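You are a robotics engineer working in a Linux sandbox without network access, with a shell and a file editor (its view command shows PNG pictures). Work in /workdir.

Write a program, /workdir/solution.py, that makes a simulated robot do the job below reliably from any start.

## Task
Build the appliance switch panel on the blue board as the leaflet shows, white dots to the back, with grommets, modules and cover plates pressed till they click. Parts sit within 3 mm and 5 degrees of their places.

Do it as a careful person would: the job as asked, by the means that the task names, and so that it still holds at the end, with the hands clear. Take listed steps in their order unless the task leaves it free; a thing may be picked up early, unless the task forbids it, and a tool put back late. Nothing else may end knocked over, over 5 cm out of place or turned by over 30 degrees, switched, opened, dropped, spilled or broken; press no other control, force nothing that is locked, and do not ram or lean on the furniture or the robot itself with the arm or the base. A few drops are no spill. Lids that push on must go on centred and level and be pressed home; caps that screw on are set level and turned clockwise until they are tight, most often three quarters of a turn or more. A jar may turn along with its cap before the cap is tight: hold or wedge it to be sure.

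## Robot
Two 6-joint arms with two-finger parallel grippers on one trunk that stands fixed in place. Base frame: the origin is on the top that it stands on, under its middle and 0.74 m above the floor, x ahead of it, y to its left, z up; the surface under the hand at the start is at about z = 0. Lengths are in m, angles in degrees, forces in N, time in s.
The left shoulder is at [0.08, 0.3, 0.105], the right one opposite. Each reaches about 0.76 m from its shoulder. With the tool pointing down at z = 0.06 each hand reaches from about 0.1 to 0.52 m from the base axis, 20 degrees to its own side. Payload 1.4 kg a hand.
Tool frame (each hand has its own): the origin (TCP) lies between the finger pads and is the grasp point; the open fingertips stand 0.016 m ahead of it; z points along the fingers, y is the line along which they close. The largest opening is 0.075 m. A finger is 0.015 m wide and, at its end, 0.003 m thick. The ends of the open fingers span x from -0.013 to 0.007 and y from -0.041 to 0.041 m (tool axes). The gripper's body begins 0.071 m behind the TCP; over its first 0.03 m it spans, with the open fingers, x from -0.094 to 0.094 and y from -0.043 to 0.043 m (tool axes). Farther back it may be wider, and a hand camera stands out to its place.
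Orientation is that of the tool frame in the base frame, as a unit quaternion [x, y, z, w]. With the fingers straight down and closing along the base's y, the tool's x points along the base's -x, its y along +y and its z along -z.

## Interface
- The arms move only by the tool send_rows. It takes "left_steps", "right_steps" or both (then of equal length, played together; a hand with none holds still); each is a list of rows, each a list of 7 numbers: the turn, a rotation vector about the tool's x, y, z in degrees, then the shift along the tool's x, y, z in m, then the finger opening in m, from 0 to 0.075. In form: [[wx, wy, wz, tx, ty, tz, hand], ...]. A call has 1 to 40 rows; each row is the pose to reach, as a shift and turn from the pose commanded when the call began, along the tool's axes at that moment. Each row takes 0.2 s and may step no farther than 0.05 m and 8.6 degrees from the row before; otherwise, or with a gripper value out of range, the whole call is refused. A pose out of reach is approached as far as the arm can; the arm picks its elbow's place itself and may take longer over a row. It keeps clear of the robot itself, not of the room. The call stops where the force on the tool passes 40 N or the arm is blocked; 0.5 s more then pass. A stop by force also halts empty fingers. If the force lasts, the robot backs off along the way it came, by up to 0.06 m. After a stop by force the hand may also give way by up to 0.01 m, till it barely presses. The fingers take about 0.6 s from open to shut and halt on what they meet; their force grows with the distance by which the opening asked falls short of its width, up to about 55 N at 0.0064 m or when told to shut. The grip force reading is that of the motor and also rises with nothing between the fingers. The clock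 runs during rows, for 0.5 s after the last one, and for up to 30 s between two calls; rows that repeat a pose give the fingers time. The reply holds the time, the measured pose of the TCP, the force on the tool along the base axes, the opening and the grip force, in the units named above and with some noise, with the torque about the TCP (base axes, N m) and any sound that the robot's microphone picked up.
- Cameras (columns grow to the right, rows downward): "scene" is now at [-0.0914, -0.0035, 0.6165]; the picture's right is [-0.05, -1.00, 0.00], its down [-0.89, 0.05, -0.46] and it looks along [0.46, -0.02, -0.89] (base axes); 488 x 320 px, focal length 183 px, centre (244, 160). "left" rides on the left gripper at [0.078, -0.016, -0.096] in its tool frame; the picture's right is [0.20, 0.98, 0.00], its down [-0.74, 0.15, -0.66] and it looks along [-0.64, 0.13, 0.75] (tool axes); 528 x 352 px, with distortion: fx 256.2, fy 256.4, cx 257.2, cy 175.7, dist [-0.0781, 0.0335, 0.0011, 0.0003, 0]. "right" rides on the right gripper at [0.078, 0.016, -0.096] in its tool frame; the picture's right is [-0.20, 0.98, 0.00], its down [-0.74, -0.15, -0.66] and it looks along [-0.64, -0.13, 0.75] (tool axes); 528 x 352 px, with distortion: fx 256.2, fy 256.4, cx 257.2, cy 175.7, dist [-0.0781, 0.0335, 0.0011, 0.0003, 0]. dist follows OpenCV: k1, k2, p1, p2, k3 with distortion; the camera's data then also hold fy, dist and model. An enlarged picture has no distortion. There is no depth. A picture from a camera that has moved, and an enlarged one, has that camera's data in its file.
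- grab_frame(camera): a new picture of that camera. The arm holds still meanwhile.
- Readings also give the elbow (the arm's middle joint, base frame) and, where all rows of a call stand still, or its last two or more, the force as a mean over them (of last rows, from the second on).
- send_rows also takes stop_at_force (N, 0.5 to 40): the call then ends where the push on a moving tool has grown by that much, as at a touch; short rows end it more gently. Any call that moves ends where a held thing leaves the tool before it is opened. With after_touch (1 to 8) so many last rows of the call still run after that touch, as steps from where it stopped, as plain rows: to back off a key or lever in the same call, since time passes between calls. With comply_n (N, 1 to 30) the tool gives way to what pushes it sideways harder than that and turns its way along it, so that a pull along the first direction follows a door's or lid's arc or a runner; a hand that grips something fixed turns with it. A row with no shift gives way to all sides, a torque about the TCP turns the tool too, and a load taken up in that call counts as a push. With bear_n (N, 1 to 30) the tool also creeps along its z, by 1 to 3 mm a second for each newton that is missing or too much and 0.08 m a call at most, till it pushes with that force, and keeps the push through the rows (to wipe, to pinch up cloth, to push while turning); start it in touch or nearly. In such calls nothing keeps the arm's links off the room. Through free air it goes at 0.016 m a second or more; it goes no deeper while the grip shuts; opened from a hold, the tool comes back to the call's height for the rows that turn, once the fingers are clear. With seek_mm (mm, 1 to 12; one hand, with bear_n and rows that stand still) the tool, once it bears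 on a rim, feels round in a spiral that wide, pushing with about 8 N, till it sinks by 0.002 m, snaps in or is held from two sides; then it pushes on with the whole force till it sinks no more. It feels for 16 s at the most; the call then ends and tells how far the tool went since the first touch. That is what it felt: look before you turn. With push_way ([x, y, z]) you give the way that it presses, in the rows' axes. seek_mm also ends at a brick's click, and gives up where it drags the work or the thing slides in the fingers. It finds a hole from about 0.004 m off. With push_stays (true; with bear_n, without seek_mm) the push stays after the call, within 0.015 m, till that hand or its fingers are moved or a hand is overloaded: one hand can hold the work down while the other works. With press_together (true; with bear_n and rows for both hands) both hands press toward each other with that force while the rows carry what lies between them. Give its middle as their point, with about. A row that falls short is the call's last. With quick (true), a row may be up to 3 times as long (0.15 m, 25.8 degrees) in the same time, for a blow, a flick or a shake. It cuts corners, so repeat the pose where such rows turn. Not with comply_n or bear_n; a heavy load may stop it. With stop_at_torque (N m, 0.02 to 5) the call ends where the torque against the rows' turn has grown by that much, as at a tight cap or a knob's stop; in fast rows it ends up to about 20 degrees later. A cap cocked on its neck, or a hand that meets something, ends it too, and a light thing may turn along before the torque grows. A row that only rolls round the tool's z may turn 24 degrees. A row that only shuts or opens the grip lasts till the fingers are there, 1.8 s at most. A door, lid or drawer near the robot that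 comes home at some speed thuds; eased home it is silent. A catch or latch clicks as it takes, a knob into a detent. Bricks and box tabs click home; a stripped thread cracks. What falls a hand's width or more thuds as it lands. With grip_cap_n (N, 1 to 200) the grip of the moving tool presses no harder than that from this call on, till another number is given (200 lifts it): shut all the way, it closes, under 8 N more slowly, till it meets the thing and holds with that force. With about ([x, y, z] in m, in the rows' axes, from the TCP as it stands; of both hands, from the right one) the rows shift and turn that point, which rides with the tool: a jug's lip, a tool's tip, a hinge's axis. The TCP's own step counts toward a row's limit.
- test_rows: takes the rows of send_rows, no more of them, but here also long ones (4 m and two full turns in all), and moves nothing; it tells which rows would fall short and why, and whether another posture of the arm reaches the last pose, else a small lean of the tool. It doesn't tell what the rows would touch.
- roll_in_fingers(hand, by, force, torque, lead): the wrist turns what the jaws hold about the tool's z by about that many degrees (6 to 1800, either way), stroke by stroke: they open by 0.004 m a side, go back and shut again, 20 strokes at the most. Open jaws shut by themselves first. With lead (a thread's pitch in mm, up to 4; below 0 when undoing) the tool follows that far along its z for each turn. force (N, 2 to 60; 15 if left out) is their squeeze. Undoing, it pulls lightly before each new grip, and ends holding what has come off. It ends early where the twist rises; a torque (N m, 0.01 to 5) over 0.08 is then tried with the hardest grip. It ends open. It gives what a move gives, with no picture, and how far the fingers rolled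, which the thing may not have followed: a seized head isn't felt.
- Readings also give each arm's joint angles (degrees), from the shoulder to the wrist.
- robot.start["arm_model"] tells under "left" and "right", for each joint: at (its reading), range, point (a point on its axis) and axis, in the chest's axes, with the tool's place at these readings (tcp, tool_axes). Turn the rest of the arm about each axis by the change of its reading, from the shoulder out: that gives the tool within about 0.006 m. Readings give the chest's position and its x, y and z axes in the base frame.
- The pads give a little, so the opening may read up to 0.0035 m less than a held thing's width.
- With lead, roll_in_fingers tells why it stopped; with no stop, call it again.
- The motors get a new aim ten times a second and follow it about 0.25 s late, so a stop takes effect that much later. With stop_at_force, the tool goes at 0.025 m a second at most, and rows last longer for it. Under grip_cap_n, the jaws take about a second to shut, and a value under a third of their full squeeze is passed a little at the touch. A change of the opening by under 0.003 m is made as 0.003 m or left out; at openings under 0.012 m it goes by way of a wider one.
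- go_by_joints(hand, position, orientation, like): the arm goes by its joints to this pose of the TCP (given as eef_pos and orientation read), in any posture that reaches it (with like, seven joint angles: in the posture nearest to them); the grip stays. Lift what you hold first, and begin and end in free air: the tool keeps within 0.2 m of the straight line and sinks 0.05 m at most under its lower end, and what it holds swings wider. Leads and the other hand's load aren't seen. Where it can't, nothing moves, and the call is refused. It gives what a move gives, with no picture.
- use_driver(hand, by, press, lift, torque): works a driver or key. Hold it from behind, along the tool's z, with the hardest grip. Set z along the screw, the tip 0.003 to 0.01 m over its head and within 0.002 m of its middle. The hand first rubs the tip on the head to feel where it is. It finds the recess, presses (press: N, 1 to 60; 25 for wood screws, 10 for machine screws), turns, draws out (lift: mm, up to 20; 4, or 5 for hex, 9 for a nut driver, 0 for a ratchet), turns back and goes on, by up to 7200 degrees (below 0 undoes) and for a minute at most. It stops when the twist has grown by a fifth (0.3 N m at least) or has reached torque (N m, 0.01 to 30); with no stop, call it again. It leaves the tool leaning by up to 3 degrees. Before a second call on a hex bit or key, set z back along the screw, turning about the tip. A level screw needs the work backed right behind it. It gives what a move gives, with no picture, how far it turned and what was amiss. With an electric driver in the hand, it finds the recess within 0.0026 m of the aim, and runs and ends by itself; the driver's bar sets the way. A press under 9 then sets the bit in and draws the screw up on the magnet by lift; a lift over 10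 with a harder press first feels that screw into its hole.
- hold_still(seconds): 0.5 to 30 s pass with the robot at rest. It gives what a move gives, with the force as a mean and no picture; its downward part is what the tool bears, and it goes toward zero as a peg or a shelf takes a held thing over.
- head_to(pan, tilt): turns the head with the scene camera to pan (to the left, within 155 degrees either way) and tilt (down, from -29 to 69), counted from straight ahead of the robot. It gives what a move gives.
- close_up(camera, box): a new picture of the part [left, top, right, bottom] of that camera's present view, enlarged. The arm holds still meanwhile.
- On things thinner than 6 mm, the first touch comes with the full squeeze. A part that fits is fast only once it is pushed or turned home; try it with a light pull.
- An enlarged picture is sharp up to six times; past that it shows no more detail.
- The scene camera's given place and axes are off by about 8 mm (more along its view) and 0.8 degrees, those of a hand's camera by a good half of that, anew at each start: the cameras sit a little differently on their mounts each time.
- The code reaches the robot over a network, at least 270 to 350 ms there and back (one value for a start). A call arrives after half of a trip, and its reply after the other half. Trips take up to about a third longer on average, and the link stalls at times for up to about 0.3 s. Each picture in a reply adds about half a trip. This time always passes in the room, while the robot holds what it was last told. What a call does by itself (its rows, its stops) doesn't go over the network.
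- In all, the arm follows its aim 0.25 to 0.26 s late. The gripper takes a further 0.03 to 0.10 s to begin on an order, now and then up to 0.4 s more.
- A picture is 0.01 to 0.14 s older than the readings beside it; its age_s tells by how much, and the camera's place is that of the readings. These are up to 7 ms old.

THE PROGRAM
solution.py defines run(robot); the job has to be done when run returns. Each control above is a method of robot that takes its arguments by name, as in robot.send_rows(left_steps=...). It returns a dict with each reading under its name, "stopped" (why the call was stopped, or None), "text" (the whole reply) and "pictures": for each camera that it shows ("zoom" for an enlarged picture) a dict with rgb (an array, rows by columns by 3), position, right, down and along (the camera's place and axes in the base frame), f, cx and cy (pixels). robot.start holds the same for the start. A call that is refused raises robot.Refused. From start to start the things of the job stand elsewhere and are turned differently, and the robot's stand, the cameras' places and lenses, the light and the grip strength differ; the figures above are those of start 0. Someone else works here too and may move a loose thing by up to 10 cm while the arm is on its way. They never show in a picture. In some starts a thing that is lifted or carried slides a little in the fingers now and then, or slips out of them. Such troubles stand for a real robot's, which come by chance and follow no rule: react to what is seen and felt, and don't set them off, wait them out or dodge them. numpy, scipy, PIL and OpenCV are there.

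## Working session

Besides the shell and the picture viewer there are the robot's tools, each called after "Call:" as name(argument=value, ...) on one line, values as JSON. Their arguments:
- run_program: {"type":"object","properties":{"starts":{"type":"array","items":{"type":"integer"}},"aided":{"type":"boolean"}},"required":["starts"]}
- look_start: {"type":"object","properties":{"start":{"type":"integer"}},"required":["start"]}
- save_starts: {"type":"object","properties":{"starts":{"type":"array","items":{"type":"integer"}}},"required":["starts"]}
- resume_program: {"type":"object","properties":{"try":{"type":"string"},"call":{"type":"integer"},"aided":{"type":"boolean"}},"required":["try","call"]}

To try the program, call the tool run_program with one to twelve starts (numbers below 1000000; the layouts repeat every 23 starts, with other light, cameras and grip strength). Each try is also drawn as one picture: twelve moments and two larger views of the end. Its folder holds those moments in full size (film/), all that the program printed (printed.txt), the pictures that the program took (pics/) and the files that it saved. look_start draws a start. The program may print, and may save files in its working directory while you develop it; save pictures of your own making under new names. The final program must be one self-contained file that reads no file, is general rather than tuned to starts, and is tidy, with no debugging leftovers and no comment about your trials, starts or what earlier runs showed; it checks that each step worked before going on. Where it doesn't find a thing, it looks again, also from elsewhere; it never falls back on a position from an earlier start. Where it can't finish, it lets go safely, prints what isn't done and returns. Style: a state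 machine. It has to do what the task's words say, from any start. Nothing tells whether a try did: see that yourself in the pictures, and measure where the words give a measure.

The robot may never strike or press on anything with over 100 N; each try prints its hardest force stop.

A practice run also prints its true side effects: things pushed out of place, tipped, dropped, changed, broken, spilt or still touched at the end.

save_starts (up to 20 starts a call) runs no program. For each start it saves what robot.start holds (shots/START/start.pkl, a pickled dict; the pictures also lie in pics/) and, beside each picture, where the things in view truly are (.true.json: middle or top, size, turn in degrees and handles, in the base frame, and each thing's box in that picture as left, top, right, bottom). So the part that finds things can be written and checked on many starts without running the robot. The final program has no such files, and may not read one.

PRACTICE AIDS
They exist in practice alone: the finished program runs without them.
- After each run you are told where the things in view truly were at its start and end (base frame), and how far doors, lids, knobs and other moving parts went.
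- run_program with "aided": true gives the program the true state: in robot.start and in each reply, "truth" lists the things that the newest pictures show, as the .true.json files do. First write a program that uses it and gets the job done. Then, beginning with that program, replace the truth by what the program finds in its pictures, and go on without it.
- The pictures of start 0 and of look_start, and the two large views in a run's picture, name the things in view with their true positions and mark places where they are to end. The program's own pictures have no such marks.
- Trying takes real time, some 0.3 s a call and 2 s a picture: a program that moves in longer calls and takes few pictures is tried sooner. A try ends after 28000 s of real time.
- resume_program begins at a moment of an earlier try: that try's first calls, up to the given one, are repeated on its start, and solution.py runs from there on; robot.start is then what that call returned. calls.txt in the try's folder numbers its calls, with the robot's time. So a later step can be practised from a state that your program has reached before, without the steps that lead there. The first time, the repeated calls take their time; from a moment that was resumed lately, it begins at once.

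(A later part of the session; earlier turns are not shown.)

View /workdir/runs/022_start1/film.png

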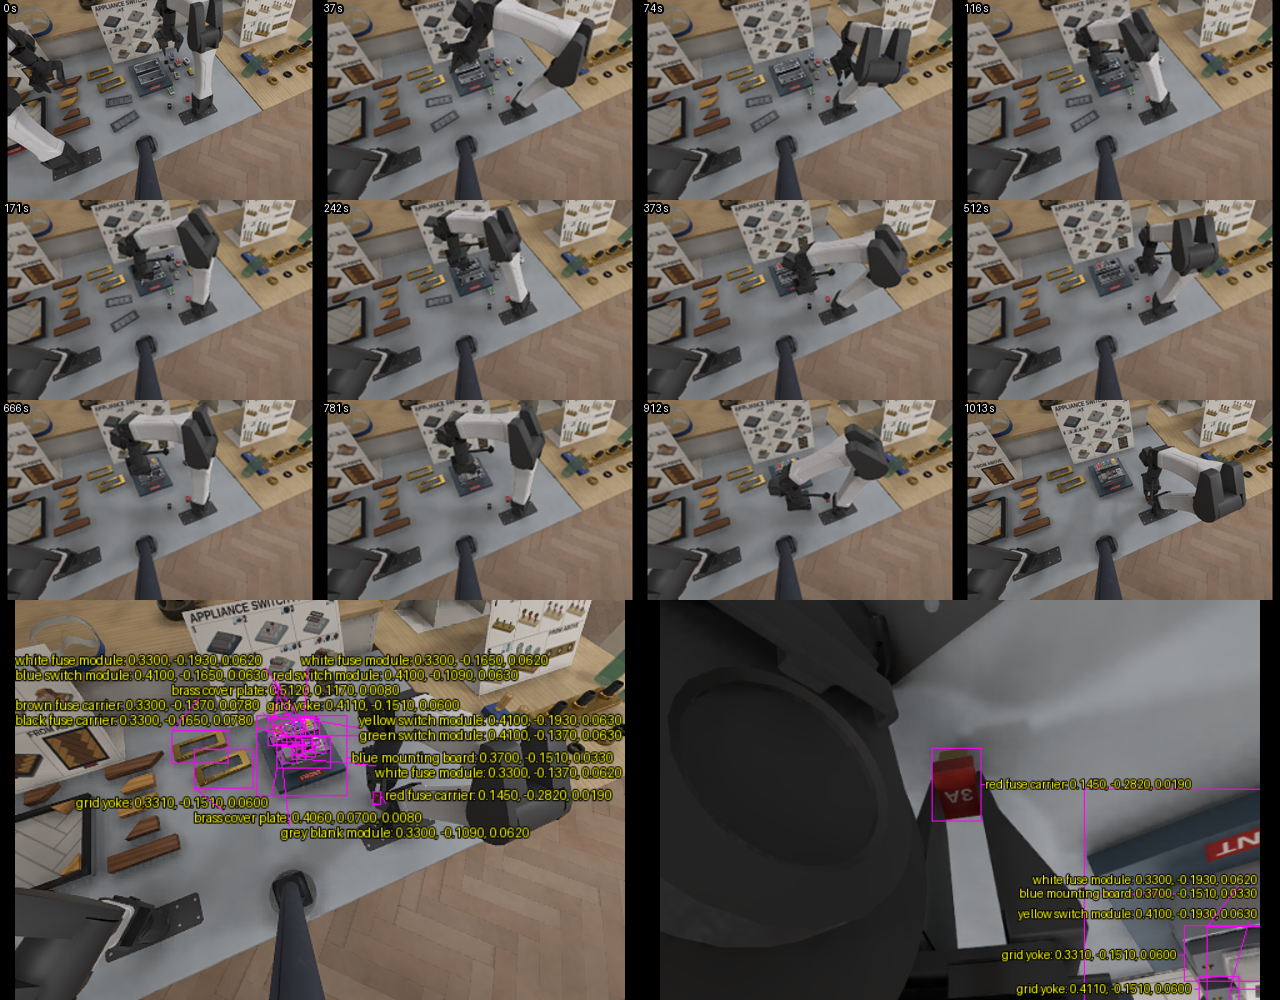

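```bash
cd /workdir && ls && wc -l src/* && cat src/00_head.py src/10_geometry.py src/20_shapes.py src/25_parts.py
```

```text
dev
mont.py
pics
runs
shots
solution.py
src
src_v1
start0
   22 src/00_head.py
   72 src/10_geometry.py
  165 src/20_shapes.py
   60 src/25_parts.py
  173 src/30_vision.py
   72 src/40_belief.py
  254 src/50_arm.py
  149 src/60_world.py
  130 src/70_planner.py
  340 src/80_job.py
 1437 total
"""Builds the appliance switch panel on the blue board.

The hand camera finds the board and the parts by their edges. One Kalman filter
holds their poses together with the errors of the arm and its camera. A state
machine (Job) takes each part in the leaflet's order, lines it up over its place
by sight, presses it home and checks that it sits.

Lengths are in mm and angles in radians, unless a name or a function says degrees.
A pose is a 4 x 4 matrix; a twist is a rotation vector followed by a shift.
"""
import itertools
import re
from collections import namedtuple
from enum import Enum, auto
from functools import cache

import cv2
import numpy as np
from scipy.spatial import ConvexHull
from scipy.spatial.transform import Rotation

DEG = np.pi / 180
# ---------------------------------------------------------------- geometry

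inv = np.linalg.inv
norm = np.linalg.norm


def frame(axes=None, origin=(0, 0, 0)):
    pose = np.eye(4)
    pose[:3, 3] = origin
    if axes is not None:
        pose[:3, :3] = axes
    return pose


def shift(x=0.0, y=0.0, z=0.0):
    return frame(origin=(x, y, z))


def rotation(vector):
    return cv2.Rodrigues(np.asarray(vector, float))[0]


def turn(x=0.0, y=0.0, z=0.0):
    """The pose turned by this rotation vector, in degrees."""
    return frame(rotation(np.radians([x, y, z])))


def from_twist(twist):
    return frame(rotation(twist[:3]), twist[3:])


def to_twist(pose):
    return np.r_[Rotation.from_matrix(pose[:3, :3]).as_rotvec(), pose[:3, 3]]


def adjoint(pose):
    """Carries a twist from the axes of this pose to the axes it is given in."""
    axes = pose[:3, :3]
    return np.block([[axes, 0 * axes], [np.cross(pose[:3, 3], axes.T).T, axes]])


def apply(pose, points):
    return points @ pose[:3, :3].T + pose[:3, 3]


def raised(pose, height):
    return shift(z=height) @ pose


def heading(pose):
    """The direction of the pose's x axis from above, in degrees."""
    return np.arctan2(pose[1, 0], pose[0, 0]) / DEG


def apart(first, second):
    """The distance and the angle in degrees between two poses."""
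    twist = to_twist(inv(first) @ second)
    return norm(twist[3:]), norm(twist[:3]) / DEG


def off(pose, goal):
    """The twist from the goal to the pose, along the base's axes."""
    return np.r_[Rotation.from_matrix(pose[:3, :3] @ goal[:3, :3].T).as_rotvec(), pose[:3, 3] - goal[:3, 3]]


def within(twist, limits):
    return (np.abs(twist) < limits).all()


def spread(tilt, yaw, across, up):
    """Limits or standard deviations for a twist, from degrees and mm."""
    return np.array([tilt * DEG, tilt * DEG, yaw * DEG, across, across, up])
# ---------------------------------------------------------------- shapes

class Shape:
    """The edges of a thing and the convex solids that hide what lies behind it.

    Its x axis points right and its y axis to the back; z = 0 is its underside.
    """

    def __init__(self):
        self.edges = np.zeros((0, 2, 3))
        self.solids = []
        self.corners = np.zeros((0, 3))

    @property
    def extent(self):
        """Half its width and half its length."""
        return np.abs(self.corners[:, :2]).max(0)

    @property
    def small(self):
        return self.extent.max() < 30

    def path(self, *points):
        self.edges = np.r_[self.edges, np.stack([points[:-1], points[1:]], 1)]
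        return self

    def rect(self, width, length, z, x=0.0, y=0.0):
        points = rectangle(width, length, z, x, y)
        return self.path(*points, points[0])

    def ring(self, diameter, z, x=0.0, y=0.0):
        points = circle(diameter, z, x, y)
        return self.path(*points, points[0])

    def solid(self, *rings):
        points = np.concatenate(rings)
        self.solids.append(np.unique(ConvexHull(points).equations.round(6), axis=0))
        self.corners = np.r_[self.corners, points]
        return self

    def box(self, width, length, low, high, x=0.0, y=0.0):
        return self.solid(rectangle(width, length, low, x, y), rectangle(width, length, high, x, y))

    def outline(self, width, length, low, high, y=0.0):
        for foot in rectangle(width, length, low, 0, y):
            self.path(foot, foot + (0, 0, high - low))
        return self.rect(width, length, low, y=y).rect(width, length, high, y=y)

    def block(self, width, length, low, high):
        return self.outline(width, length, low, high).box(width, length, low, high)

    def walls(self, outer, inner, low, high, y=0.0):
        for side in (-1, 1):
            self.box((outer[0] - inner[0]) / 2, outer[1], low, high, side * (outer[0] + inner[0]) / 4, y)
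            self.box(outer[0], (outer[1] - inner[1]) / 2, low, high, 0, y + side * (outer[1] + inner[1]) / 4)
        return self

    def hides(self, points, eye):
        """Which points can't be seen from the eye; both are in this shape's axes."""
        hidden = np.zeros(len(points), bool)
        for planes in self.solids:
            depth = -0.12 - points @ planes[:, :3].T - planes[:, 3]
            slope = (eye - points) @ planes[:, :3].T + 1e-9
            enter = np.where(slope < 0, depth / slope, 0).max(1)
            leave = np.where(slope > 0, depth / slope, 1).min(1)
            hidden |= np.maximum(enter, 0) < np.minimum(leave, 1)
        return hidden

    def distance(self, points):
        """About how far each point lies outside the shape."""
        return np.min([(points @ planes[:, :3].T + planes[:, 3]).max(1) for planes in self.solids], 0)


def rectangle(width, length, z, x=0.0, y=0.0):
    return np.array([(x + i * width / 2, y + j * length / 2, z) for i, j in ((-1, -1), (1, -1), (1, 1), (-1, 1))])


def circle(diameter, z, x=0.0, y=0.0, count=24):
    angle = np.arange(count) * 2 * np.pi / count
    radius = diameter / 2 * (1 + (np.pi / count) ** 2 / 3)
    return np.c_[x + radius * np.cos(angle), y + radius * np.sin(angle), np.full(count, z)]


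PLATE_TOP, BOX_FLOOR, BOX_RIM = 20.9, 23.7, 55.5
BACK, FRONT = 40.0, -40.0
COLUMNS = (-42.0, -14.0, 14.0, 42.0)
YOKE_TOP, FLANGE_LOW, FLANGE_TOP = 8.0, 20.3, 23.0


def board_shape():
    shape = Shape().block(200, 220, 0, PLATE_TOP).rect(69, 20, PLATE_TOP, y=-94.2)
    for y in (BACK, FRONT):
        shape.outline(140, 56, PLATE_TOP, BOX_RIM, y).rect(134.6, 50.6, BOX_RIM, y=y).ring(19.9, BOX_FLOOR, y=y)
        shape.walls((140, 56), (134.6, 50.6), PLATE_TOP, BOX_RIM, y).box(140, 56, PLATE_TOP, BOX_FLOOR, y=y)
        for side in (-1, 1):
            shape.rect(9.2, 13.8, BOX_RIM, side * 62.9, y).box(4, 4, BOX_RIM, 66, side * 63.6, y)
    for x in COLUMNS:
        shape.rect(26.3, 14.3, PLATE_TOP, x, 96.5)
    return shape


def yoke_shape():
    shape = Shape().outline(140, 50, 0, YOKE_TOP).walls((140, 50), (109.5, 36.3), 0, YOKE_TOP)
    for x in COLUMNS:
        shape.rect(25.5, 36.3, YOKE_TOP, x).rect(25.5, 36.3, 0, x)
    for x in (-28, 0, 28):
        shape.box(2.5, 37, 0, YOKE_TOP, x)
    return shape.rect(6, 6, YOKE_TOP, -63.6).rect(6, 6, YOKE_TOP, 63.6)


def module_shape(head, top):
    shape = Shape().block(23.55, 34.6, 2.5, FLANGE_LOW).block(26.7, 42.1, FLANGE_LOW, FLANGE_TOP)
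    return shape.box(20.5, 31.6, 0, 2.5).block(*head, FLANGE_TOP, top)


def grommet_shape():
    shape = Shape().ring(27, 15).ring(27, 6).ring(11.2, 15).ring(18.5, 2)
    return shape.solid(circle(26.8, 6), circle(26.8, 15)).solid(circle(18.3, 0), circle(18.3, 6))


def cover_shape():
    shape = Shape().outline(152, 59, 0, 16).rect(112.8, 40, 16).rect(112.8, 40, 13)
    return shape.walls((152, 59), (112.8, 40), 13, 16).walls((152, 59), (146, 53), 0, 16)


def stand_shape():
    """The leaflet, an A3 sheet of three by three pictures that leans back on its stand."""
    sheet = Shape().rect(420, 297, 0, y=148.5).rect(400, 256, 0, y=138).rect(133.3, 256, 0, y=138).rect(400, 85.3, 0, y=138)
    shape, leaning = Shape(), shift(z=2) @ turn(x=60)
    shape.edges = apply(leaning, sheet.edges)
    return shape.solid(apply(leaning, rectangle(420, 297, 0, y=148.5)), rectangle(420, 170, 0, y=85))


FINGERTIP = 16.0
TIPS = np.array([0, 0, FINGERTIP])
FINGER_SECTIONS = ((FINGERTIP, -5.8, 3.0), (-10.6, -27.5, 7.6), (-66, -78, 31.0))     # z, far x, thickness


@cache
def hand_shape(opening):
    """The fingers at this opening and the gripper's body, in the tool's axes."""
    shape = Shape()
    for side in (-1, 1):
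        rings = [np.array([(x, side * (opening / 2 + y), z) for x in (6.2, far) for y in (0, thick)])
                 for z, far, thick in FINGER_SECTIONS]
        shape.solid(rings[0], rings[1]).solid(rings[1], rings[2])
        tip, knee, root = rings
        shape.path(knee[1] + 0.4 * (root[1] - knee[1]), knee[1], tip[1], tip[0], tip[2],
                   knee[2] + 0.3 * (root[2] - knee[2]))
    return shape.box(100, 104, -105, -69, x=-35)


def hand_spheres(opening, camera):
    """Spheres (x, y, z, radius) that cover the hand, with more room the farther they are from the tips."""
    depth, far, thick = np.array(FINGER_SECTIONS)[::-1].T
    spheres = []
    for z in (15, 11, 6, 0, -5, -11, -17, -24, -33, -44, -55, -66):
        for x in np.linspace(6, np.interp(z, depth, far), 5):
            spheres += [(x, side * (opening / 2 + y), z, np.interp(z, (-66, -24, 15), (7, 1.5, 1)))
                        for side in (-1, 1) for y in (0, np.interp(z, depth, thick))]
    spheres += [(x, y, -85, 22) for x in np.linspace(-72, 0, 4) for y in np.linspace(-45, 45, 5)]
    spheres += [(-43, 0, z, 40) for z in (-120, -150, -185)]
    cube = apply(camera, np.array([0, 0, -18]))
    spheres += [(*cube, 27)] + [(*point, 12) for point in np.linspace(cube, (0, 0, -118), 5)]
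    return np.array(spheres)
# ---------------------------------------------------------------- parts and leaflet

# face: the flat pattern by which a thing is spotted; patch: where its colour is read;
# top: its height; waist: its width and length where it is gripped; grip: how high the fingertips hold it;
# hover, entry, seat: the height of its underside where it is clear of the board, starts to fit, and is home.
Kind = namedtuple('Kind', 'name shape face patch colours top waist grip hover entry seat clicks', defaults=[None] * 6)


def patch(z, xs, ys):
    return np.array([(x, y, z) for x in xs for y in ys])


def yoke_face():
    face = Shape().rect(140, 50, YOKE_TOP)
    for x in COLUMNS:
        face.rect(25.5, 36.3, YOKE_TOP, x)
    return face


MODULE_FIT = dict(waist=(23.7, 35.6), grip=25.5, hover=90, entry=BOX_RIM + YOKE_TOP, seat=BOX_RIM + YOKE_TOP - FLANGE_LOW, clicks=True)
BOARD = Kind('board', board_shape(),
             Shape().rect(200, 220, PLATE_TOP).rect(69, 20, PLATE_TOP, y=-94.2).rect(111, 14.3, PLATE_TOP, y=96.5),
             patch(PLATE_TOP, (-92, 92), range(-100, 101, 25)), ('slate',), 66)
STAND = Kind('leaflet', stand_shape(), None, None, ('white',), 260)
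GROMMET = Kind('grommet', grommet_shape(), Shape().ring(27, 15), circle(19, 15), ('black',), 15,
               waist=(27, 27), grip=10, hover=68, entry=BOX_FLOOR, seat=BOX_FLOOR - 6, clicks=True)
YOKE = Kind('yoke', yoke_shape(), yoke_face(), patch(YOKE_TOP, range(-60, 61, 15), (-21.5, 21.5)), ('steel',), YOKE_TOP,
            waist=(140, 50), grip=3, hover=80, entry=66, seat=BOX_RIM, clicks=False)
SWITCH = Kind('switch', module_shape((23.7, 35.4), 30.4).block(19.7, 31.1, 30.4, 37.4).ring(7.2, 37.4, y=9),
              Shape().rect(19.7, 31.1, 37.4), patch(37.4, (-6.5, 6.5), range(0, 13, 2)),
              ('red', 'green', 'blue', 'yellow'), 37.4, **MODULE_FIT)
BLANK = Kind('blank', module_shape((23.5, 35.6), 34.8), Shape().rect(23.5, 35.6, 34.8),
             patch(34.8, (-6, 0, 6), (-11, 0, 11)), ('grey',), 34.8, **MODULE_FIT)
FUSE = Kind('fuse', module_shape((23.9, 35.9), 35).rect(15.25, 26.25, 35),
            Shape().rect(23.9, 35.9, 35).rect(15.25, 26.25, 35), patch(35, (-9.8, 9.8), range(-15, 16, 5)),
            ('white',), 35, **MODULE_FIT)
CARRIER = Kind('carrier', Shape().block(13.9, 24.5, 1.7, 12.6).box(11, 21.5, 0, 1.7).block(18.5, 28.3, 12.6, 22),
               Shape().rect(18.5, 28.3, 22), patch(22, (-5, 0, 5), (-10, -8, 8, 10)), ('brown', 'black', 'red'), 22,
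               waist=(18.5, 28.3), grip=15, hover=97, entry=FUSE.seat + 35, seat=FUSE.seat + 35 - 12.6, clicks=False)
COVER = Kind('cover', cover_shape(), Shape().rect(152, 59, 16).rect(112.8, 40, 16),
             patch(16, (-70, -63, 63, 70), range(-20, 21, 10)), ('brass',), 16,
             waist=(152, 59), grip=6, hover=97, entry=68, seat=BOX_RIM, clicks=True)
KINDS = (BOARD, COVER, YOKE, FUSE, SWITCH, GROMMET, CARRIER, BLANK)      # the easiest to tell come first
DOT = circle(3.5, SWITCH.top, y=9)

# Red, green and blue as shares of the mat's.
COLOURS = dict(slate=(0.51, 0.59, 0.65), black=(0.31, 0.3, 0.3), steel=(0.55, 0.55, 0.55), grey=(1.1, 1.08, 1.07),
               white=(1.8, 1.76, 1.7), brown=(0.73, 0.51, 0.36), red=(1.22, 0.36, 0.31), green=(0.47, 0.85, 0.52),
               blue=(0.42, 0.58, 0.97), yellow=(1.6, 1.28, 0.28), brass=(1.05, 0.82, 0.36))

Step = namedtuple('Step', 'kind colour x y')
LEAFLET = (
    [Step(GROMMET, 'black', 0, y) for y in (BACK, FRONT)]
    + [Step(YOKE, 'steel', 0, y) for y in (BACK, FRONT)]
    + [Step(SWITCH, colour, x, BACK) for colour, x in zip(('red', 'green', 'blue', 'yellow'), COLUMNS)]
    + [Step(BLANK, 'grey', COLUMNS[0], FRONT)]
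    + [Step(FUSE, 'white', x, FRONT) for x in COLUMNS[1:]]
    + [Step(CARRIER, colour, x, FRONT) for colour, x in zip(('brown', 'black', 'red'), COLUMNS[1:])]
    + [Step(COVER, 'brass', 0, y) for y in (BACK, FRONT)]
)
```

```bash
cd /workdir && cat src/30_vision.py src/40_belief.py
```

```text
# ---------------------------------------------------------------- vision

Match = namedtuple('Match', 'pose twist cov support share')
GUESSES = np.random.default_rng(0).normal(size=(3000, 6)) * np.linspace(0, 1.4, 3000)[:, None] ** 0.5


class View:
    """An undistorted picture. Poses are in the camera's axes here."""

    def __init__(self, picture):
        self.rgb = picture['rgb']
        self.focal = picture['f']
        self.centre = np.array([picture['cx'], picture['cy']]) - 0.5
        self.size = np.array(self.rgb.shape[1::-1])
        self.image = cv2.GaussianBlur(16 * np.sqrt(self.rgb.astype(np.float32) + 8), (0, 0), 0.7)

    def project(self, points):
        return self.centre + self.focal * points[..., :2] / np.maximum(points[..., 2:], 1)

    def shows(self, points, scene):
        """Which points lie in the picture, with none of the scene's (shape, pose) before them."""
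        pixels = self.project(points)
        seen = ((pixels > 3) & (pixels < self.size - 4)).all(1) & (points[:, 2] > 20)
        for shape, pose in scene:
            outline = self.project(apply(pose, shape.corners))
            near = seen & ((pixels > outline.min(0)) & (pixels < outline.max(0))).all(1)
            if near.any():
                back = inv(pose)
                seen[near] = ~shape.hides(apply(back, points[near]), back[:3, 3])
        return seen

    def samples(self, shape, pose, scene):
        """Points on the edges in sight, the edges' normals in the picture, and the share that is in sight."""
        ends = apply(pose, shape.edges)
        gap = max(4.0, 1.2 * self.focal / max(pose[2, 3], 50))
        length = norm(self.project(ends[:, 1]) - self.project(ends[:, 0]), axis=1)
        count = np.floor(np.minimum(length / gap, 200) + np.arange(len(ends)) * 0.618 % 1).astype(int)
        edge = np.repeat(np.arange(len(ends)), count)
        along = (np.arange(len(edge)) - np.repeat(np.cumsum(count) - count, count) + 0.5) / count[edge]
        direction = ends[edge, 1] - ends[edge, 0]
        points = ends[edge, 0] + direction * along[:, None]
        back = inv(pose)
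        facing = ~shape.hides(apply(back, points), back[:3, 3])
        points, direction = points[facing], direction[facing]
        seen = self.shows(points, scene)
        tangent = self.project(points + 1e-3 * direction) - self.project(points)
        tangent /= norm(tangent, axis=1, keepdims=True) + 1e-12
        return points[seen], (tangent[:, ::-1] * (-1, 1))[seen], seen.sum() / max(len(seen), 1)

    def slopes(self, points, normals, pose):
        """How far each edge point moves along its normal, in pixels, with a twist of the thing."""
        depth = points[:, 2:]
        push = np.c_[normals, -(normals * points[:, :2] / depth).sum(1)] * self.focal / depth @ pose[:3, :3]
        return np.c_[np.cross(apply(inv(pose), points), push), push]

    def contrast(self, points, normals, reach):
        """The offsets along each normal, in half pixels, and the picture's contrast across it there."""
        offsets = np.arange(-2 * reach - 2, 2 * reach + 3) / 2
        profile = 0
        for aside in (-1.5, 0, 1.5):
            middle = self.project(points) + aside * normals[:, ::-1] * (1, -1)
            grid = (middle[:, None] + offsets[:, None] * normals[:, None]).astype(np.float32)
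            profile = profile + cv2.remap(self.image, grid, None, cv2.INTER_CUBIC, borderMode=cv2.BORDER_REPLICATE)
        return offsets[1:-1], np.sqrt(((profile[:, 2:] - profile[:, :-2]) ** 2).mean(2)) / 3

    def edges(self, points, normals, reach):
        """The offsets of the contrast's peaks along each normal, and how clear each is (0 to 1)."""
        offsets, contrast = self.contrast(points, normals, reach)
        left, middle, right = contrast[:, :-2], contrast[:, 1:-1], contrast[:, 2:]
        peak = (middle > left) & (middle >= right)
        fine = 0.25 * (left - right) / np.minimum(left + right - 2 * middle, -1e-6)
        return offsets[1:-1] + fine * peak, peak * middle ** 2 / (middle ** 2 + 3)

    def guess(self, shape, pose, cov, scene):
        """The pose within this uncertainty whose edges fall best on the picture's."""
        points, normals, _ = self.samples(shape, pose, scene)
        if len(points) < 12:
            return pose
        some = slice(None, None, len(points) // 250 + 1)
        twists = GUESSES @ np.linalg.cholesky(cov).T
        moves = self.slopes(points[some], normals[some], pose) @ twists.T
        reach = int(min(3 * moves.std() + 4, 80))
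        _, clear = self.edges(points[some], normals[some], reach)
        blur = max(2.0, 0.4 * moves.std())
        clear = cv2.dilate(clear.astype(np.float32), np.ones((1, int(blur) | 1), np.uint8))
        clear = np.pad(cv2.GaussianBlur(clear, (0, 1), blur / 2), ((0, 0), (1, 1)))
        index = np.clip(np.rint(2 * moves).astype(int) + 2 * reach + 1, 0, clear.shape[1] - 1)
        score = np.take_along_axis(clear, index, 1).mean(0) - 0.004 * (GUESSES ** 2).sum(1)
        return pose @ from_twist(twists[score.argmax()])

    def match(self, shape, expected, cov, scene):
        """Fits the shape's edges to the picture, near the expected pose.

        Gives the pose, what the edges alone say (a twist from that pose and its
        covariance), how well the picture supports them and the share of them in sight.
        """
        cov = cov + np.diag(spread(0.1, 0.1, 0.15, 0.15) ** 2)
        pose = self.guess(shape, self.guess(shape, expected, cov, scene), cov / 12, scene)
        for width in (1.2, 0.8, 0.5, 0.35):
            points, normals, share = self.samples(shape, pose, scene)
            if len(points) < 12:
                return Match(pose, None, None, 0.0, 0.0)
            width = max(width * self.focal / points[:, 2].mean(), 0.7)
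            offsets, clear = self.edges(points, normals, int(3 * width + 2))
            slopes = self.slopes(points, normals, pose)
            prior = to_twist(inv(pose) @ expected)
            twist = np.zeros(6)
            for _ in range(4):
                weight = clear * np.exp(-0.5 * ((offsets - (slopes @ twist)[:, None]) / width) ** 2)
                support = weight.max(1).mean()
                weight /= (weight.sum(1, keepdims=True) + 0.15) * 4 * width ** 2
                info = slopes.T @ (slopes * weight.sum(1, keepdims=True))
                pull = slopes.T @ (weight * offsets).sum(1)
                twist = np.linalg.solve(info + inv(cov), pull + np.linalg.solve(cov, prior))
            pose = pose @ from_twist(twist)
        alone = inv(info + np.diag(spread(30, 30, 50, 50) ** -2))
        return Match(pose, alone @ (pull - info @ twist), alone, support, share)

    def pixels(self, points):
        x, y = np.clip(np.rint(self.project(points)).astype(int), 0, self.size - 1).T
        return y, x

    def colour(self, points):
        return np.median(self.rgb[self.pixels(points)], 0)

    def plain(self, points):
        """Whether these points are all of about one colour."""
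        colours = self.image[self.pixels(points)]
        return np.percentile(norm(colours - np.median(colours, 0), axis=1), 75) < 9

    def tint(self, kind, pose, scene):
        """Which of its colours a thing of this kind has at this pose, if any; the mat round it is the measure."""
        scene = [(kind.shape, pose), *scene]
        around = circle(2, 0) * np.r_[1.4 * kind.shape.extent + 10, 0]
        patch, mat = (points[self.shows(points, scene)] for points in (apply(pose, kind.patch), apply(pose, around)))
        if min(len(patch), len(mat)) < 4:
            return None
        ratio = self.colour(patch) / (self.colour(mat) + 1)
        light, glare = (grid.reshape(-1, 1) for grid in np.meshgrid(np.arange(0.7, 1.5, 0.05), np.arange(0, 0.75, 0.05)))
        misfits = [(norm(light * COLOURS[name] + glare - ratio, axis=1) + 0.1 * glare[:, 0]).min() for name in kind.colours]
        return kind.colours[np.argmin(misfits)] if min(misfits) < 0.16 else None

    def spot(self, camera, kind, area):
        """Poses on the table, within the area, at which the picture shows something like this kind's face."""
        edges = kind.face.edges
        radius = norm(edges[..., :2], axis=2).max()
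        cell, pitch, least = (1.25, 10, 0.45) if kind.shape.small else (2.5, 4, 0.35)
        plane = inv(camera) @ shift(*area[0], edges[0, 0, 2]) @ np.diag([cell, cell, 1, 1])
        lens = np.array([[self.focal, 0, self.centre[0]], [0, self.focal, self.centre[1]], [0, 0, 1]])
        size = tuple(((area[1] - area[0]) / cell).astype(int).tolist())
        flat = cv2.warpPerspective(self.image, lens @ plane[:3, [0, 1, 3]], size, borderValue=[np.nan] * 3,
                                   flags=cv2.INTER_LINEAR | cv2.WARP_INVERSE_MAP)
        gx, gy = (np.nan_to_num(cv2.Sobel(flat, cv2.CV_32F, *order, scale=1 / 8)) for order in ((1, 0), (0, 1)))
        power = (gx * gx + gy * gy).sum(2) + 25
        field = [cv2.GaussianBlur(part.sum(2) / power, (0, 0), 0.7) for part in (gx * gx - gy * gy, 2 * gx * gy)]

        pairs = [(a + (b - a) * t, b - a) for a, b in edges for t in np.arange(0.5, norm(b - a)) / norm(b - a)]
        points, ways = (np.array(column) @ (1, 1j, 0) for column in zip(*pairs))
        half = int(radius / cell) + 2
        yaws = np.arange(0, 1 if kind is GROMMET else 180, pitch)
        best, turned = np.zeros_like(power), np.zeros_like(power)
        for yaw in yaws:
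            spun = np.exp(1j * yaw * DEG)
            cells = np.rint(points * spun / cell + half * (1 + 1j))
            kernel = np.zeros((2 * half + 1,) * 2, complex)
            np.add.at(kernel, (cells.imag.astype(int), cells.real.astype(int)), -(ways * spun / np.abs(ways)) ** 2 / len(ways))
            score = cv2.filter2D(field[0], -1, kernel.real) + cv2.filter2D(field[1], -1, kernel.imag)
            turned[score > best] = yaw
            best = np.maximum(best, score)
        peaks = np.argwhere((best == cv2.dilate(best, np.ones((15, 15), np.uint8))) & (best > least))
        peaks = sorted(peaks.tolist(), key=lambda peak: -best[tuple(peak)])
        return [inv(camera) @ shift(*(area[0] + cell * np.array([column, row]))) @ turn(z=turned[row, column] - 180)
                for row, column in peaks[:30]]
# ---------------------------------------------------------------- belief

class Belief:
    """A Kalman filter over all uncertain poses and arm errors."""

    def __init__(self):
        self.cov = np.zeros((0, 0))
        self.owners = []

    def add(self, deviations, correct):
        """Takes on new unknowns; correct(change) is called with each change of them."""
        slot = slice(len(self.cov), len(self.cov) + len(deviations))
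        self.cov = np.pad(self.cov, (0, len(deviations)))
        self.owners.append((slot, correct))
        self.loosen(slot, deviations)
        return slot

    def loosen(self, slot, deviations):
        self.cov[slot, slot] += np.diag(deviations ** 2)

    def fade(self, slot, deviations, keep=0.0):
        """Forgets all but a share of what is known of these unknowns."""
        self.cov[slot, :] *= keep
        self.cov[:, slot] *= keep
        self.loosen(slot, deviations * np.sqrt(1 - keep ** 2))

    def update(self, slopes, surprise, noise):
        gain = self.cov @ slopes.T @ inv(slopes @ self.cov @ slopes.T + noise)
        self.cov -= gain @ slopes @ self.cov
        self.cov = (self.cov + self.cov.T) / 2
        change = gain @ surprise
        for slot, correct in self.owners:
            correct(change[slot])


class Body:
    """Something at an uncertain offset from its parent; with no parent, from the base frame."""

    def __init__(self, belief, parent, offset, deviations):
        self.belief, self.parent, self.offset = belief, parent, offset
        self.slot = belief.add(deviations, self.correct)

    def correct(self, twist):
        self.offset = self.offset @ from_twist(twist)

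    def attach(self, parent, offset, deviations):
        self.parent, self.offset = parent, offset
        self.belief.fade(self.slot, deviations)

    @property
    def pose(self):
        return self.offset if self.parent is None else self.parent.pose @ self.offset

    def slopes(self):
        """The twist of this body for a change in each of the filter's unknowns."""
        if self.parent is None:
            slopes = np.zeros((6, len(self.belief.cov)))
        else:
            slopes = adjoint(inv(self.offset)) @ self.parent.slopes()
        slopes[:, self.slot] += np.eye(6)
        return slopes

    def seen_from(self, camera):
        """Its pose in the camera's axes, that pose's slopes and its covariance."""
        pose = inv(camera.pose) @ self.pose
        slopes = self.slopes() - adjoint(inv(pose)) @ camera.slopes()
        return pose, slopes, slopes @ self.belief.cov @ slopes.T

    def observe(self, camera, match):
        pose, slopes, _ = self.seen_from(camera)
        surprise = to_twist(inv(pose) @ match.pose) + match.twist
        self.belief.update(slopes, surprise, match.cov + np.diag(spread(0.15, 0.1, 0.1, 0.1) ** 2))
```

```bash
cd /workdir && cat src/50_arm.py src/60_world.py
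```

```text
# ---------------------------------------------------------------- arm

JOINTS = [0, 1, 3, 4, 5, 6]
PLAY = 0.12 * DEG           # how far the first joint trails its reading
WOBBLE = spread(0.12, 0.12, 0.5, 0.5)
STIFFNESS = 1e3 * np.array([80, 88, 84, 15, 14, 12])        # of the joints, in N mm a radian
TOUCH = 6.0                 # the upright force, in N, that tells of a touch
WIDE_OPEN = 75.0
PICTURE = (528, 352)


class Setback(Exception):
    """A step didn't work out; the job has to look and choose anew."""


def camera_reading(picture):
    axes = Rotation.from_matrix(np.c_[picture['right'], picture['down'], picture['along']])
    return frame(axes.as_matrix(), 1e3 * np.asarray(picture['position']))


class Linkage:
    """An arm's kinematics as read, and as they truly are with the errors learnt so far."""

    def __init__(self, start, side, belief):
        model, chest = start['arm_model'][side], np.array(start['chest position'])
        self.zero = np.radians(model['at'])[JOINTS]
        self.limits = np.radians(model['range'])[JOINTS]
        self.axes = np.array(model['axis'])[JOINTS]
        self.axes /= norm(self.axes, axis=1, keepdims=True)
        self.points = 1e3 * (np.array(model['point'])[JOINTS] + chest)
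        self.base = self.points[0] * (1, 1, 0)
        self.home = frame(Rotation.from_matrix(np.transpose(model['tool_axes'])).as_matrix(), 1e3 * (model['tcp'] + chest))
        self.errors = np.zeros((4, 6))      # joint offsets, sag for each mm of lever, base twist, tool twist
        deviations = np.r_[[1.5 * DEG] * 6, [0.003 * DEG] * 6, spread(0.7, 0.3, 4, 4), spread(0.7, 0.7, 2, 2)]
        self.belief, self.slot = belief, belief.add(deviations, self.correct)
        self.joints = self.zero
        self.play = np.zeros(6)

    def correct(self, change):
        self.errors += change.reshape(4, 6)

    def as_read(self, joints):
        """The tool's pose, and its twist for a turn of each joint."""
        pose, axes, points = np.eye(4), [], []
        for axis, point, angle in zip(self.axes, self.points, joints - self.zero):
            axes.append(pose[:3, :3] @ axis)
            points.append(apply(pose, point))
            turned = rotation(axis * angle)
            pose = pose @ frame(turned, point - turned @ point)
        pose = pose @ self.home
        return pose, np.c_[axes @ pose[:3, :3], np.cross(axes, pose[:3, 3] - points) @ pose[:3, :3]].T

    def levers(self, joints):
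        """The lever of the hand's weight about each joint."""
        pose, slopes = self.as_read(joints)
        return -pose[2, :3] @ (slopes[3:] + np.cross(slopes[:3].T, (0, 0, -100)).T)

    def truly(self, joints):
        offsets, sag, base, tool = self.errors
        pose, slopes = self.as_read(joints + offsets + sag * self.levers(joints))
        return shift(*self.base) @ from_twist(base) @ shift(*-self.base) @ pose @ from_twist(tool), slopes

    @property
    def pose(self):
        return self.truly(self.joints - self.play)[0]

    def slopes(self):
        pose, by_joint = self.truly(self.joints)
        slopes = np.zeros((6, len(self.belief.cov)))
        by_base = adjoint(inv(pose) @ shift(*self.base))
        slopes[:, self.slot] = np.c_[by_joint, by_joint * self.levers(self.joints), by_base, np.eye(6)]
        return slopes

    @staticmethod
    def invert(model, goal, joints):
        for _ in range(16):
            pose, slopes = model(joints)
            error = to_twist(inv(pose) @ goal)
            if np.abs(error * (100, 100, 100, 1, 1, 1)).max() < 0.01:
                return joints
            step = np.linalg.lstsq(slopes, error, rcond=None)[0]
            joints = joints + step * min(1, 0.5 / np.abs(step).max())
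        return None

    def solve(self, goal, margin=3):
        """The joint readings that put the tool at this pose, or None if it is out of reach."""
        offset = goal[:3, 3] - self.base
        bearing = np.arctan2(offset[1], offset[0]) / DEG
        roll = (bearing - heading(goal)) % 360 - 180
        mirror = np.sign(self.axes[0, 2])
        joints = self.invert(self.truly, goal, np.radians([mirror * bearing, 15, 90, 60, 90, mirror * roll]))
        if joints is not None and (np.abs(joints - self.limits.mean(1)) < np.ptp(self.limits, axis=1) / 2 - margin * DEG).all():
            return joints
        return None

    def solve_leaning(self, goal):
        """As solve, with the fingers leaning outward as far as the reach demands."""
        axis = np.cross(goal[:3, 3] - self.base, (0, 0, 1))
        tips = apply(goal, TIPS)
        for lean in (0, 1, 2, 3, 4, 6, 8, 10, 13, 16, 20, 25, 30, 36, 43):
            joints = self.solve(shift(*tips) @ frame(rotation(axis / norm(axis) * lean * DEG)) @ shift(*-tips) @ goal)
            if joints is not None:
                return joints
        return None


class Arm:
    """One arm with its gripper and camera."""

    def __init__(self, robot, side, belief):
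        self.robot, self.side, self.belief = robot, side, belief
        self.linkage = Linkage(robot.start, side, belief)
        self.hand = Body(belief, self.linkage, np.eye(4), WOBBLE)
        self.reply = robot.start
        self.aim = self.reading
        self.linkage.joints = self.linkage.invert(self.linkage.as_read, self.aim, self.linkage.zero)
        self.mount = inv(self.aim) @ camera_reading(robot.start['pictures'][side])
        self.camera = Body(belief, self.hand, self.mount, spread(0.6, 0.6, 5, 5))
        self.lens = View(robot.start['pictures'][side])
        self.asked = WIDE_OPEN
        self.calibrated = False
        self.sounds = []

    @property
    def reading(self):
        axes = Rotation.from_quat(self.reply[self.side + '_orientation']).as_matrix()
        return frame(axes, 1e3 * np.array(self.reply[self.side + '_eef_pos']))

    @property
    def opening(self):
        return 1e3 * self.reply[self.side + '_opening']

    @property
    def touching(self):
        return abs(self.reply[self.side + '_contact_force'][2]) > TOUCH

    @property
    def joints(self):
        return self.linkage.joints

    def note(self, reading):
        """Takes in a new reading of the tool's pose."""
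        linkage = self.linkage
        joints = linkage.invert(linkage.as_read, reading, np.radians(self.reply[self.side + '_joint angles'])[JOINTS])
        moved = joints - linkage.joints
        linkage.joints = joints
        linkage.play[0] = np.clip(linkage.play[0] + moved[0], -PLAY, PLAY)
        keep = np.exp(-np.abs(moved).max() / (6 * DEG))
        self.hand.offset = from_twist(keep * to_twist(self.hand.offset))
        self.belief.fade(self.hand.slot, WOBBLE, keep)

    def rows(self, poses):
        twists = [to_twist(inv(self.aim) @ pose) for pose in poses]
        return {self.side + '_steps': [np.r_[twist[:3] / DEG, twist[3:] / 1e3, self.asked / 1e3].tolist() for twist in twists]}

    def send(self, poses, **options):
        """Runs through these poses, as read. True if nothing stopped it."""
        for first in range(0, len(poses), 40):
            batch = poses[first:first + 40]
            self.reply = self.robot.send_rows(**self.rows(batch), **options)
            self.note(self.reading)
            self.sounds += re.findall(r'snap|click|pop|thud', str(self.reply.get('heard')))
            if self.reply['stopped'] or 'out of reach' in self.reply['text']:
                self.aim = self.reading
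                return False
            self.aim = batch[-1]
        return True

    @property
    def lead(self):
        """How far the joints' command is ahead of them."""
        return self.linkage.invert(self.linkage.as_read, self.aim, self.joints) - self.joints

    def command(self, path, pace):
        """Commands these joint angles one after the other, by at most pace mm a row."""
        limits = self.linkage.limits + (0.5 * DEG, -0.5 * DEG)
        poses = []
        for start, end in itertools.pairwise([self.joints + self.lead, *np.clip(path, *limits.T)]):
            for count in itertools.count(1):
                leg = [self.linkage.as_read(joints)[0] for joints in np.linspace(start, end, count + 1)]
                if all((np.array(apart(*pair)) < (pace, 8)).all() for pair in itertools.pairwise(leg)):
                    break
            poses += leg[1:]
        return self.send(poses)

    def travel(self, path, pace=35.0):
        """Goes through these joint readings, in free air."""
        if not self.command(np.array(path) + self.linkage.play, pace):
            raise Setback(f'the arm was stopped on its way ({self.reply["stopped"]})')

    def push(self, force=0.0, point=np.zeros(3)):
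        """Stays where it is and pushes straight down on a point; with no force, it lets up."""
        pose, slopes = self.linkage.truly(self.joints)
        down = -force * pose[2, :3]
        torques = slopes.T @ np.r_[np.cross(apply(inv(pose), point), down), down]
        return self.command([self.joints + torques / STIFFNESS] * 3, pace=4)

    def move(self, goal, pace=6.0):
        """Takes the hand straight to a pose nearby; the command keeps its lead over the arm."""
        start, ahead = self.hand.pose, inv(self.hand.offset)
        twist = to_twist(inv(start) @ goal)
        count = max(int(max(norm(twist[3:]) / pace, norm(twist[:3]) / (4 * DEG))) + 1, 3)
        path = [self.joints]
        for share in np.arange(1, count + 1) / count:
            path.append(self.linkage.invert(self.linkage.truly, start @ from_twist(share * twist) @ ahead, path[-1]))
            if path[-1] is None:
                raise Setback('the hand cannot reach its place')
        return self.command(np.array(path[1:]) + self.lead + self.linkage.play, pace)

    def reach(self, goal, limits, pace=6.0):
        """Moves till the joints' friction leaves the hand within these limits. False if it meets something."""
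        for _ in range(7):
            if within(off(self.hand.pose, goal), limits):
                break
            if not self.move(goal, pace) or self.touching and not within(off(self.hand.pose, goal), limits):
                return False
        return True

    def attainable(self, goal):
        """This pose of the hand, leaning as far as the reach demands."""
        joints = self.linkage.solve_leaning(goal @ inv(self.hand.offset))
        if joints is None:
            raise Setback('the hand cannot reach its place')
        return self.linkage.truly(joints)[0] @ self.hand.offset

    def grip(self, opening, **options):
        self.asked = min(opening, WIDE_OPEN)
        self.send([self.aim] * 5, **options)

    def snap(self, points=None):
        """A picture, enlarged to show these points if any are given."""
        size = np.array(PICTURE)
        middle, zoom = size / 2, 1
        if points is not None:
            pixels = np.clip(self.lens.project(apply(inv(self.camera.pose), points)), 0, size)
            zoom = np.clip((size / (np.ptp(pixels, axis=0) + 24)).min(), 1, 4)
            middle = np.clip((pixels.min(0) + pixels.max(0)) / 2, size / zoom / 2, size - size / zoom / 2)
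        box = np.rint(np.r_[middle - size / zoom / 2, middle + size / zoom / 2]).astype(int).tolist()
        picture = self.robot.close_up(camera=self.side, box=box)['pictures']['zoom']
        self.note(camera_reading(picture) @ inv(self.mount))
        return View(picture)

    def calibrate(self):
        """Finds where the camera sits on the hand, from the open fingers in its picture."""
        self.grip(WIDE_OPEN)
        self.mount = inv(self.reading) @ camera_reading(self.robot.grab_frame(camera=self.side)['pictures'][self.side])
        fingers = hand_shape(round(self.opening, 1))
        view = self.snap(apply(self.hand.pose, fingers.edges.reshape(-1, 3)))
        for _ in range(2):
            pose, _, cov = self.hand.seen_from(self.camera)
            match = view.match(fingers, pose, cov, [])
            self.calibrated = match.support > 0.6
            if self.calibrated:
                self.hand.observe(self.camera, match)
# ---------------------------------------------------------------- world

AREA = np.array([[50.0, -640.0], [600.0, 280.0]])       # the part of the table that is searched
SUPPORT = 0.5           # the least support at which a thing counts as seen
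ON_TABLE = spread(0.2, 20, 40, 0.3)
NUDGED = spread(0, 6, 5, 0)
JOLTED = spread(0.5, 0.5, 1.5, 1.5)         # how far the hand may have moved unknown to its joints


class Thing(Body):
    """The board or a part. It rides on the table, the hand or the board."""

    def __init__(self, belief, kind, colour):
        super().__init__(belief, None, np.eye(4), np.zeros(6))
        self.kind, self.colour = kind, colour
        self.seen = False       # it has a pose, if only an old one
        self.found = False      # it was there at the last look

    def __str__(self):
        return f'{self.colour} {self.kind.name}'

    @property
    def corners(self):
        return apply(self.pose, self.kind.shape.corners)

    @property
    def placed(self):
        """Whether its pose is known, and that of the thing it rides on."""
        return self.found and (not isinstance(self.parent, Thing) or self.parent.placed)

    def put_down(self, deviations):
        """Takes it as standing on the table, under where it is."""
        self.attach(None, shift(*self.pose[:2, 3]) @ turn(z=heading(self.pose)), deviations)


class World:
    """Finds the things with the arm's camera and keeps track of them."""

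    def __init__(self, belief, arm):
        self.belief, self.arm = belief, arm
        self.board = Thing(belief, BOARD, 'slate')
        self.stand = Thing(belief, STAND, 'white')
        self.things = [self.board, self.stand] + [Thing(belief, step.kind, step.colour) for step in LEAFLET]

    def scene(self, but=None):
        """All that may hide a thing from the camera."""
        back = inv(self.arm.camera.pose)
        things = [(thing.kind.shape, back @ thing.pose) for thing in self.things if thing.placed and thing is not but]
        return [(hand_shape(round(self.arm.opening)), inv(self.arm.camera.offset)), *things]

    def fit(self, view, thing, slack=np.zeros(6)):
        pose, _, cov = thing.seen_from(self.arm.camera)
        return view.match(thing.kind.shape, pose, cov + np.diag(slack ** 2), self.scene(thing))

    def track(self, view, thing, slack=NUDGED):
        """Corrects a thing's pose from a picture. False if it isn't within the slack of where it was."""
        match, wider = self.fit(view, thing), self.fit(view, thing, slack + JOLTED)
        moved = wider.support > match.support + 0.05
        if max(match.support, wider.support * moved) < SUPPORT:
            return False
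        if moved:
            self.belief.loosen(thing.slot, slack)
            self.belief.loosen(self.arm.hand.slot, JOLTED)
        thing.observe(self.arm.camera, wider if moved else match)
        return True

    def look(self, thing, slack=NUDGED):
        return self.track(self.arm.snap(thing.corners), thing, slack)

    def confirm(self, view, thing, slack=NUDGED):
        """As track; if that fails it takes a second, wider picture, and then gives the thing up as lost."""
        thing.found = self.track(view, thing, slack) or self.track(self.arm.snap(), thing, 2 * slack)
        if not thing.found:
            raise Setback(f'the {thing} is not where it was')

    def review(self, view):
        """Checks that the loose things in this picture are still where they were."""
        for thing in self.things:
            if thing.found and thing.parent is None and thing is not self.stand:
                match = self.fit(view, thing)
                if match.share > 0.8 and match.support < 0.6:
                    thing.found = self.look(thing)
                elif match.share > 0.5 and match.support > 0.6:
                    thing.observe(self.arm.camera, match)

    def discover(self):
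        """Looks for the missing things from where the arm stands."""
        view = self.arm.snap()
        self.review(view)
        for kind in KINDS:
            if self.missing(kind):
                for pose in view.spot(self.arm.camera.pose, kind, AREA):
                    if self.missing(kind) and not self.taken(kind, pose):
                        self.identify(view, kind, pose)
            if self.board.found and not self.stand.found:
                self.find_stand(view)

    def find_stand(self, view):
        """Looks for the leaflet behind the board, so that the hand can keep off it."""
        back, cov = inv(self.arm.camera.pose), np.diag(spread(0.5, 4, 14, 2) ** 2)
        x, y = self.board.pose[:2, 3]
        seeds = [shift(x + ahead, y + aside) @ turn(z=-90) for ahead in range(140, 320, 25) for aside in range(-160, 121, 28)]
        matches = [view.match(STAND.shape, back @ seed, cov, self.scene()) for seed in seeds]
        match = max(matches, key=lambda match: match.support * (match.share > 0.3))
        if match.support > SUPPORT and match.share > 0.3:
            self.adopt(self.stand, match)

    def adopt(self, thing, match):
        """Takes a match for a thing that stands on the table."""
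        thing.parent, thing.offset = None, self.arm.camera.pose @ match.pose
        thing.put_down(ON_TABLE)
        thing.observe(self.arm.camera, match._replace(cov=match.cov + np.diag(spread(1, 0.3, 2, 2) ** 2) * (thing is self.stand)))
        thing.seen = thing.found = True

    def missing(self, kind=None):
        return [thing for thing in self.things if not thing.found and (kind is None or thing.kind is kind)]

    def taken(self, kind, pose):
        """Whether something known already explains what the camera shows there."""
        eye = self.arm.camera.pose[:3, 3]
        top = apply(self.arm.camera.pose @ pose, np.array([0, 0, kind.top]))
        for thing in self.things:
            if thing.found and thing.parent is None and thing is not self.stand:
                ray = apply(inv(thing.pose), np.linspace(top, top + 0.1 * (eye - top), 8))
                if (np.abs(ray[:, :2]) < thing.kind.shape.extent + 5).all(1).any():
                    return True
        return False

    def identify(self, view, kind, pose):
        """Takes a closer look at what may be a missing thing."""
        arm, scene = self.arm, self.scene()
        cov = np.diag(spread(2.5, 4, 1.5, 1.5) ** 2)
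        cov[3:, 3:] += np.outer(inv(pose)[:3, 3], inv(pose)[:3, 3]) * 0.03 ** 2
        colours = [thing.colour for thing in self.missing(kind)]
        if view.tint(kind, pose, scene) not in colours or view.match(kind.shape, pose, cov, scene).support < 0.4:
            return
        view = arm.snap(apply(arm.camera.pose @ pose, 1.2 * kind.shape.corners))
        match = view.match(kind.shape, pose, cov, scene)
        if kind is SWITCH:
            whiteness = [view.colour(apply(match.pose @ turn(z=yaw), DOT)).min() for yaw in (0, 180)]
            if max(whiteness) < 1.25 * min(whiteness):
                return
            match = view.match(kind.shape, match.pose @ turn(z=180 * np.argmax(whiteness)), cov / 4, scene)
        colour, place = view.tint(kind, match.pose, scene), arm.camera.pose @ match.pose
        sure = match.support > 0.55 and view.plain(apply(match.pose, kind.patch)) if kind.shape.small else match.support > 0.47
        if sure and match.share > 0.75 and colour in colours:
            thing = min((thing for thing in self.missing(kind) if thing.colour == colour),
                        key=lambda thing: apart(thing.pose, place)[0])
            self.adopt(thing, match)
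```

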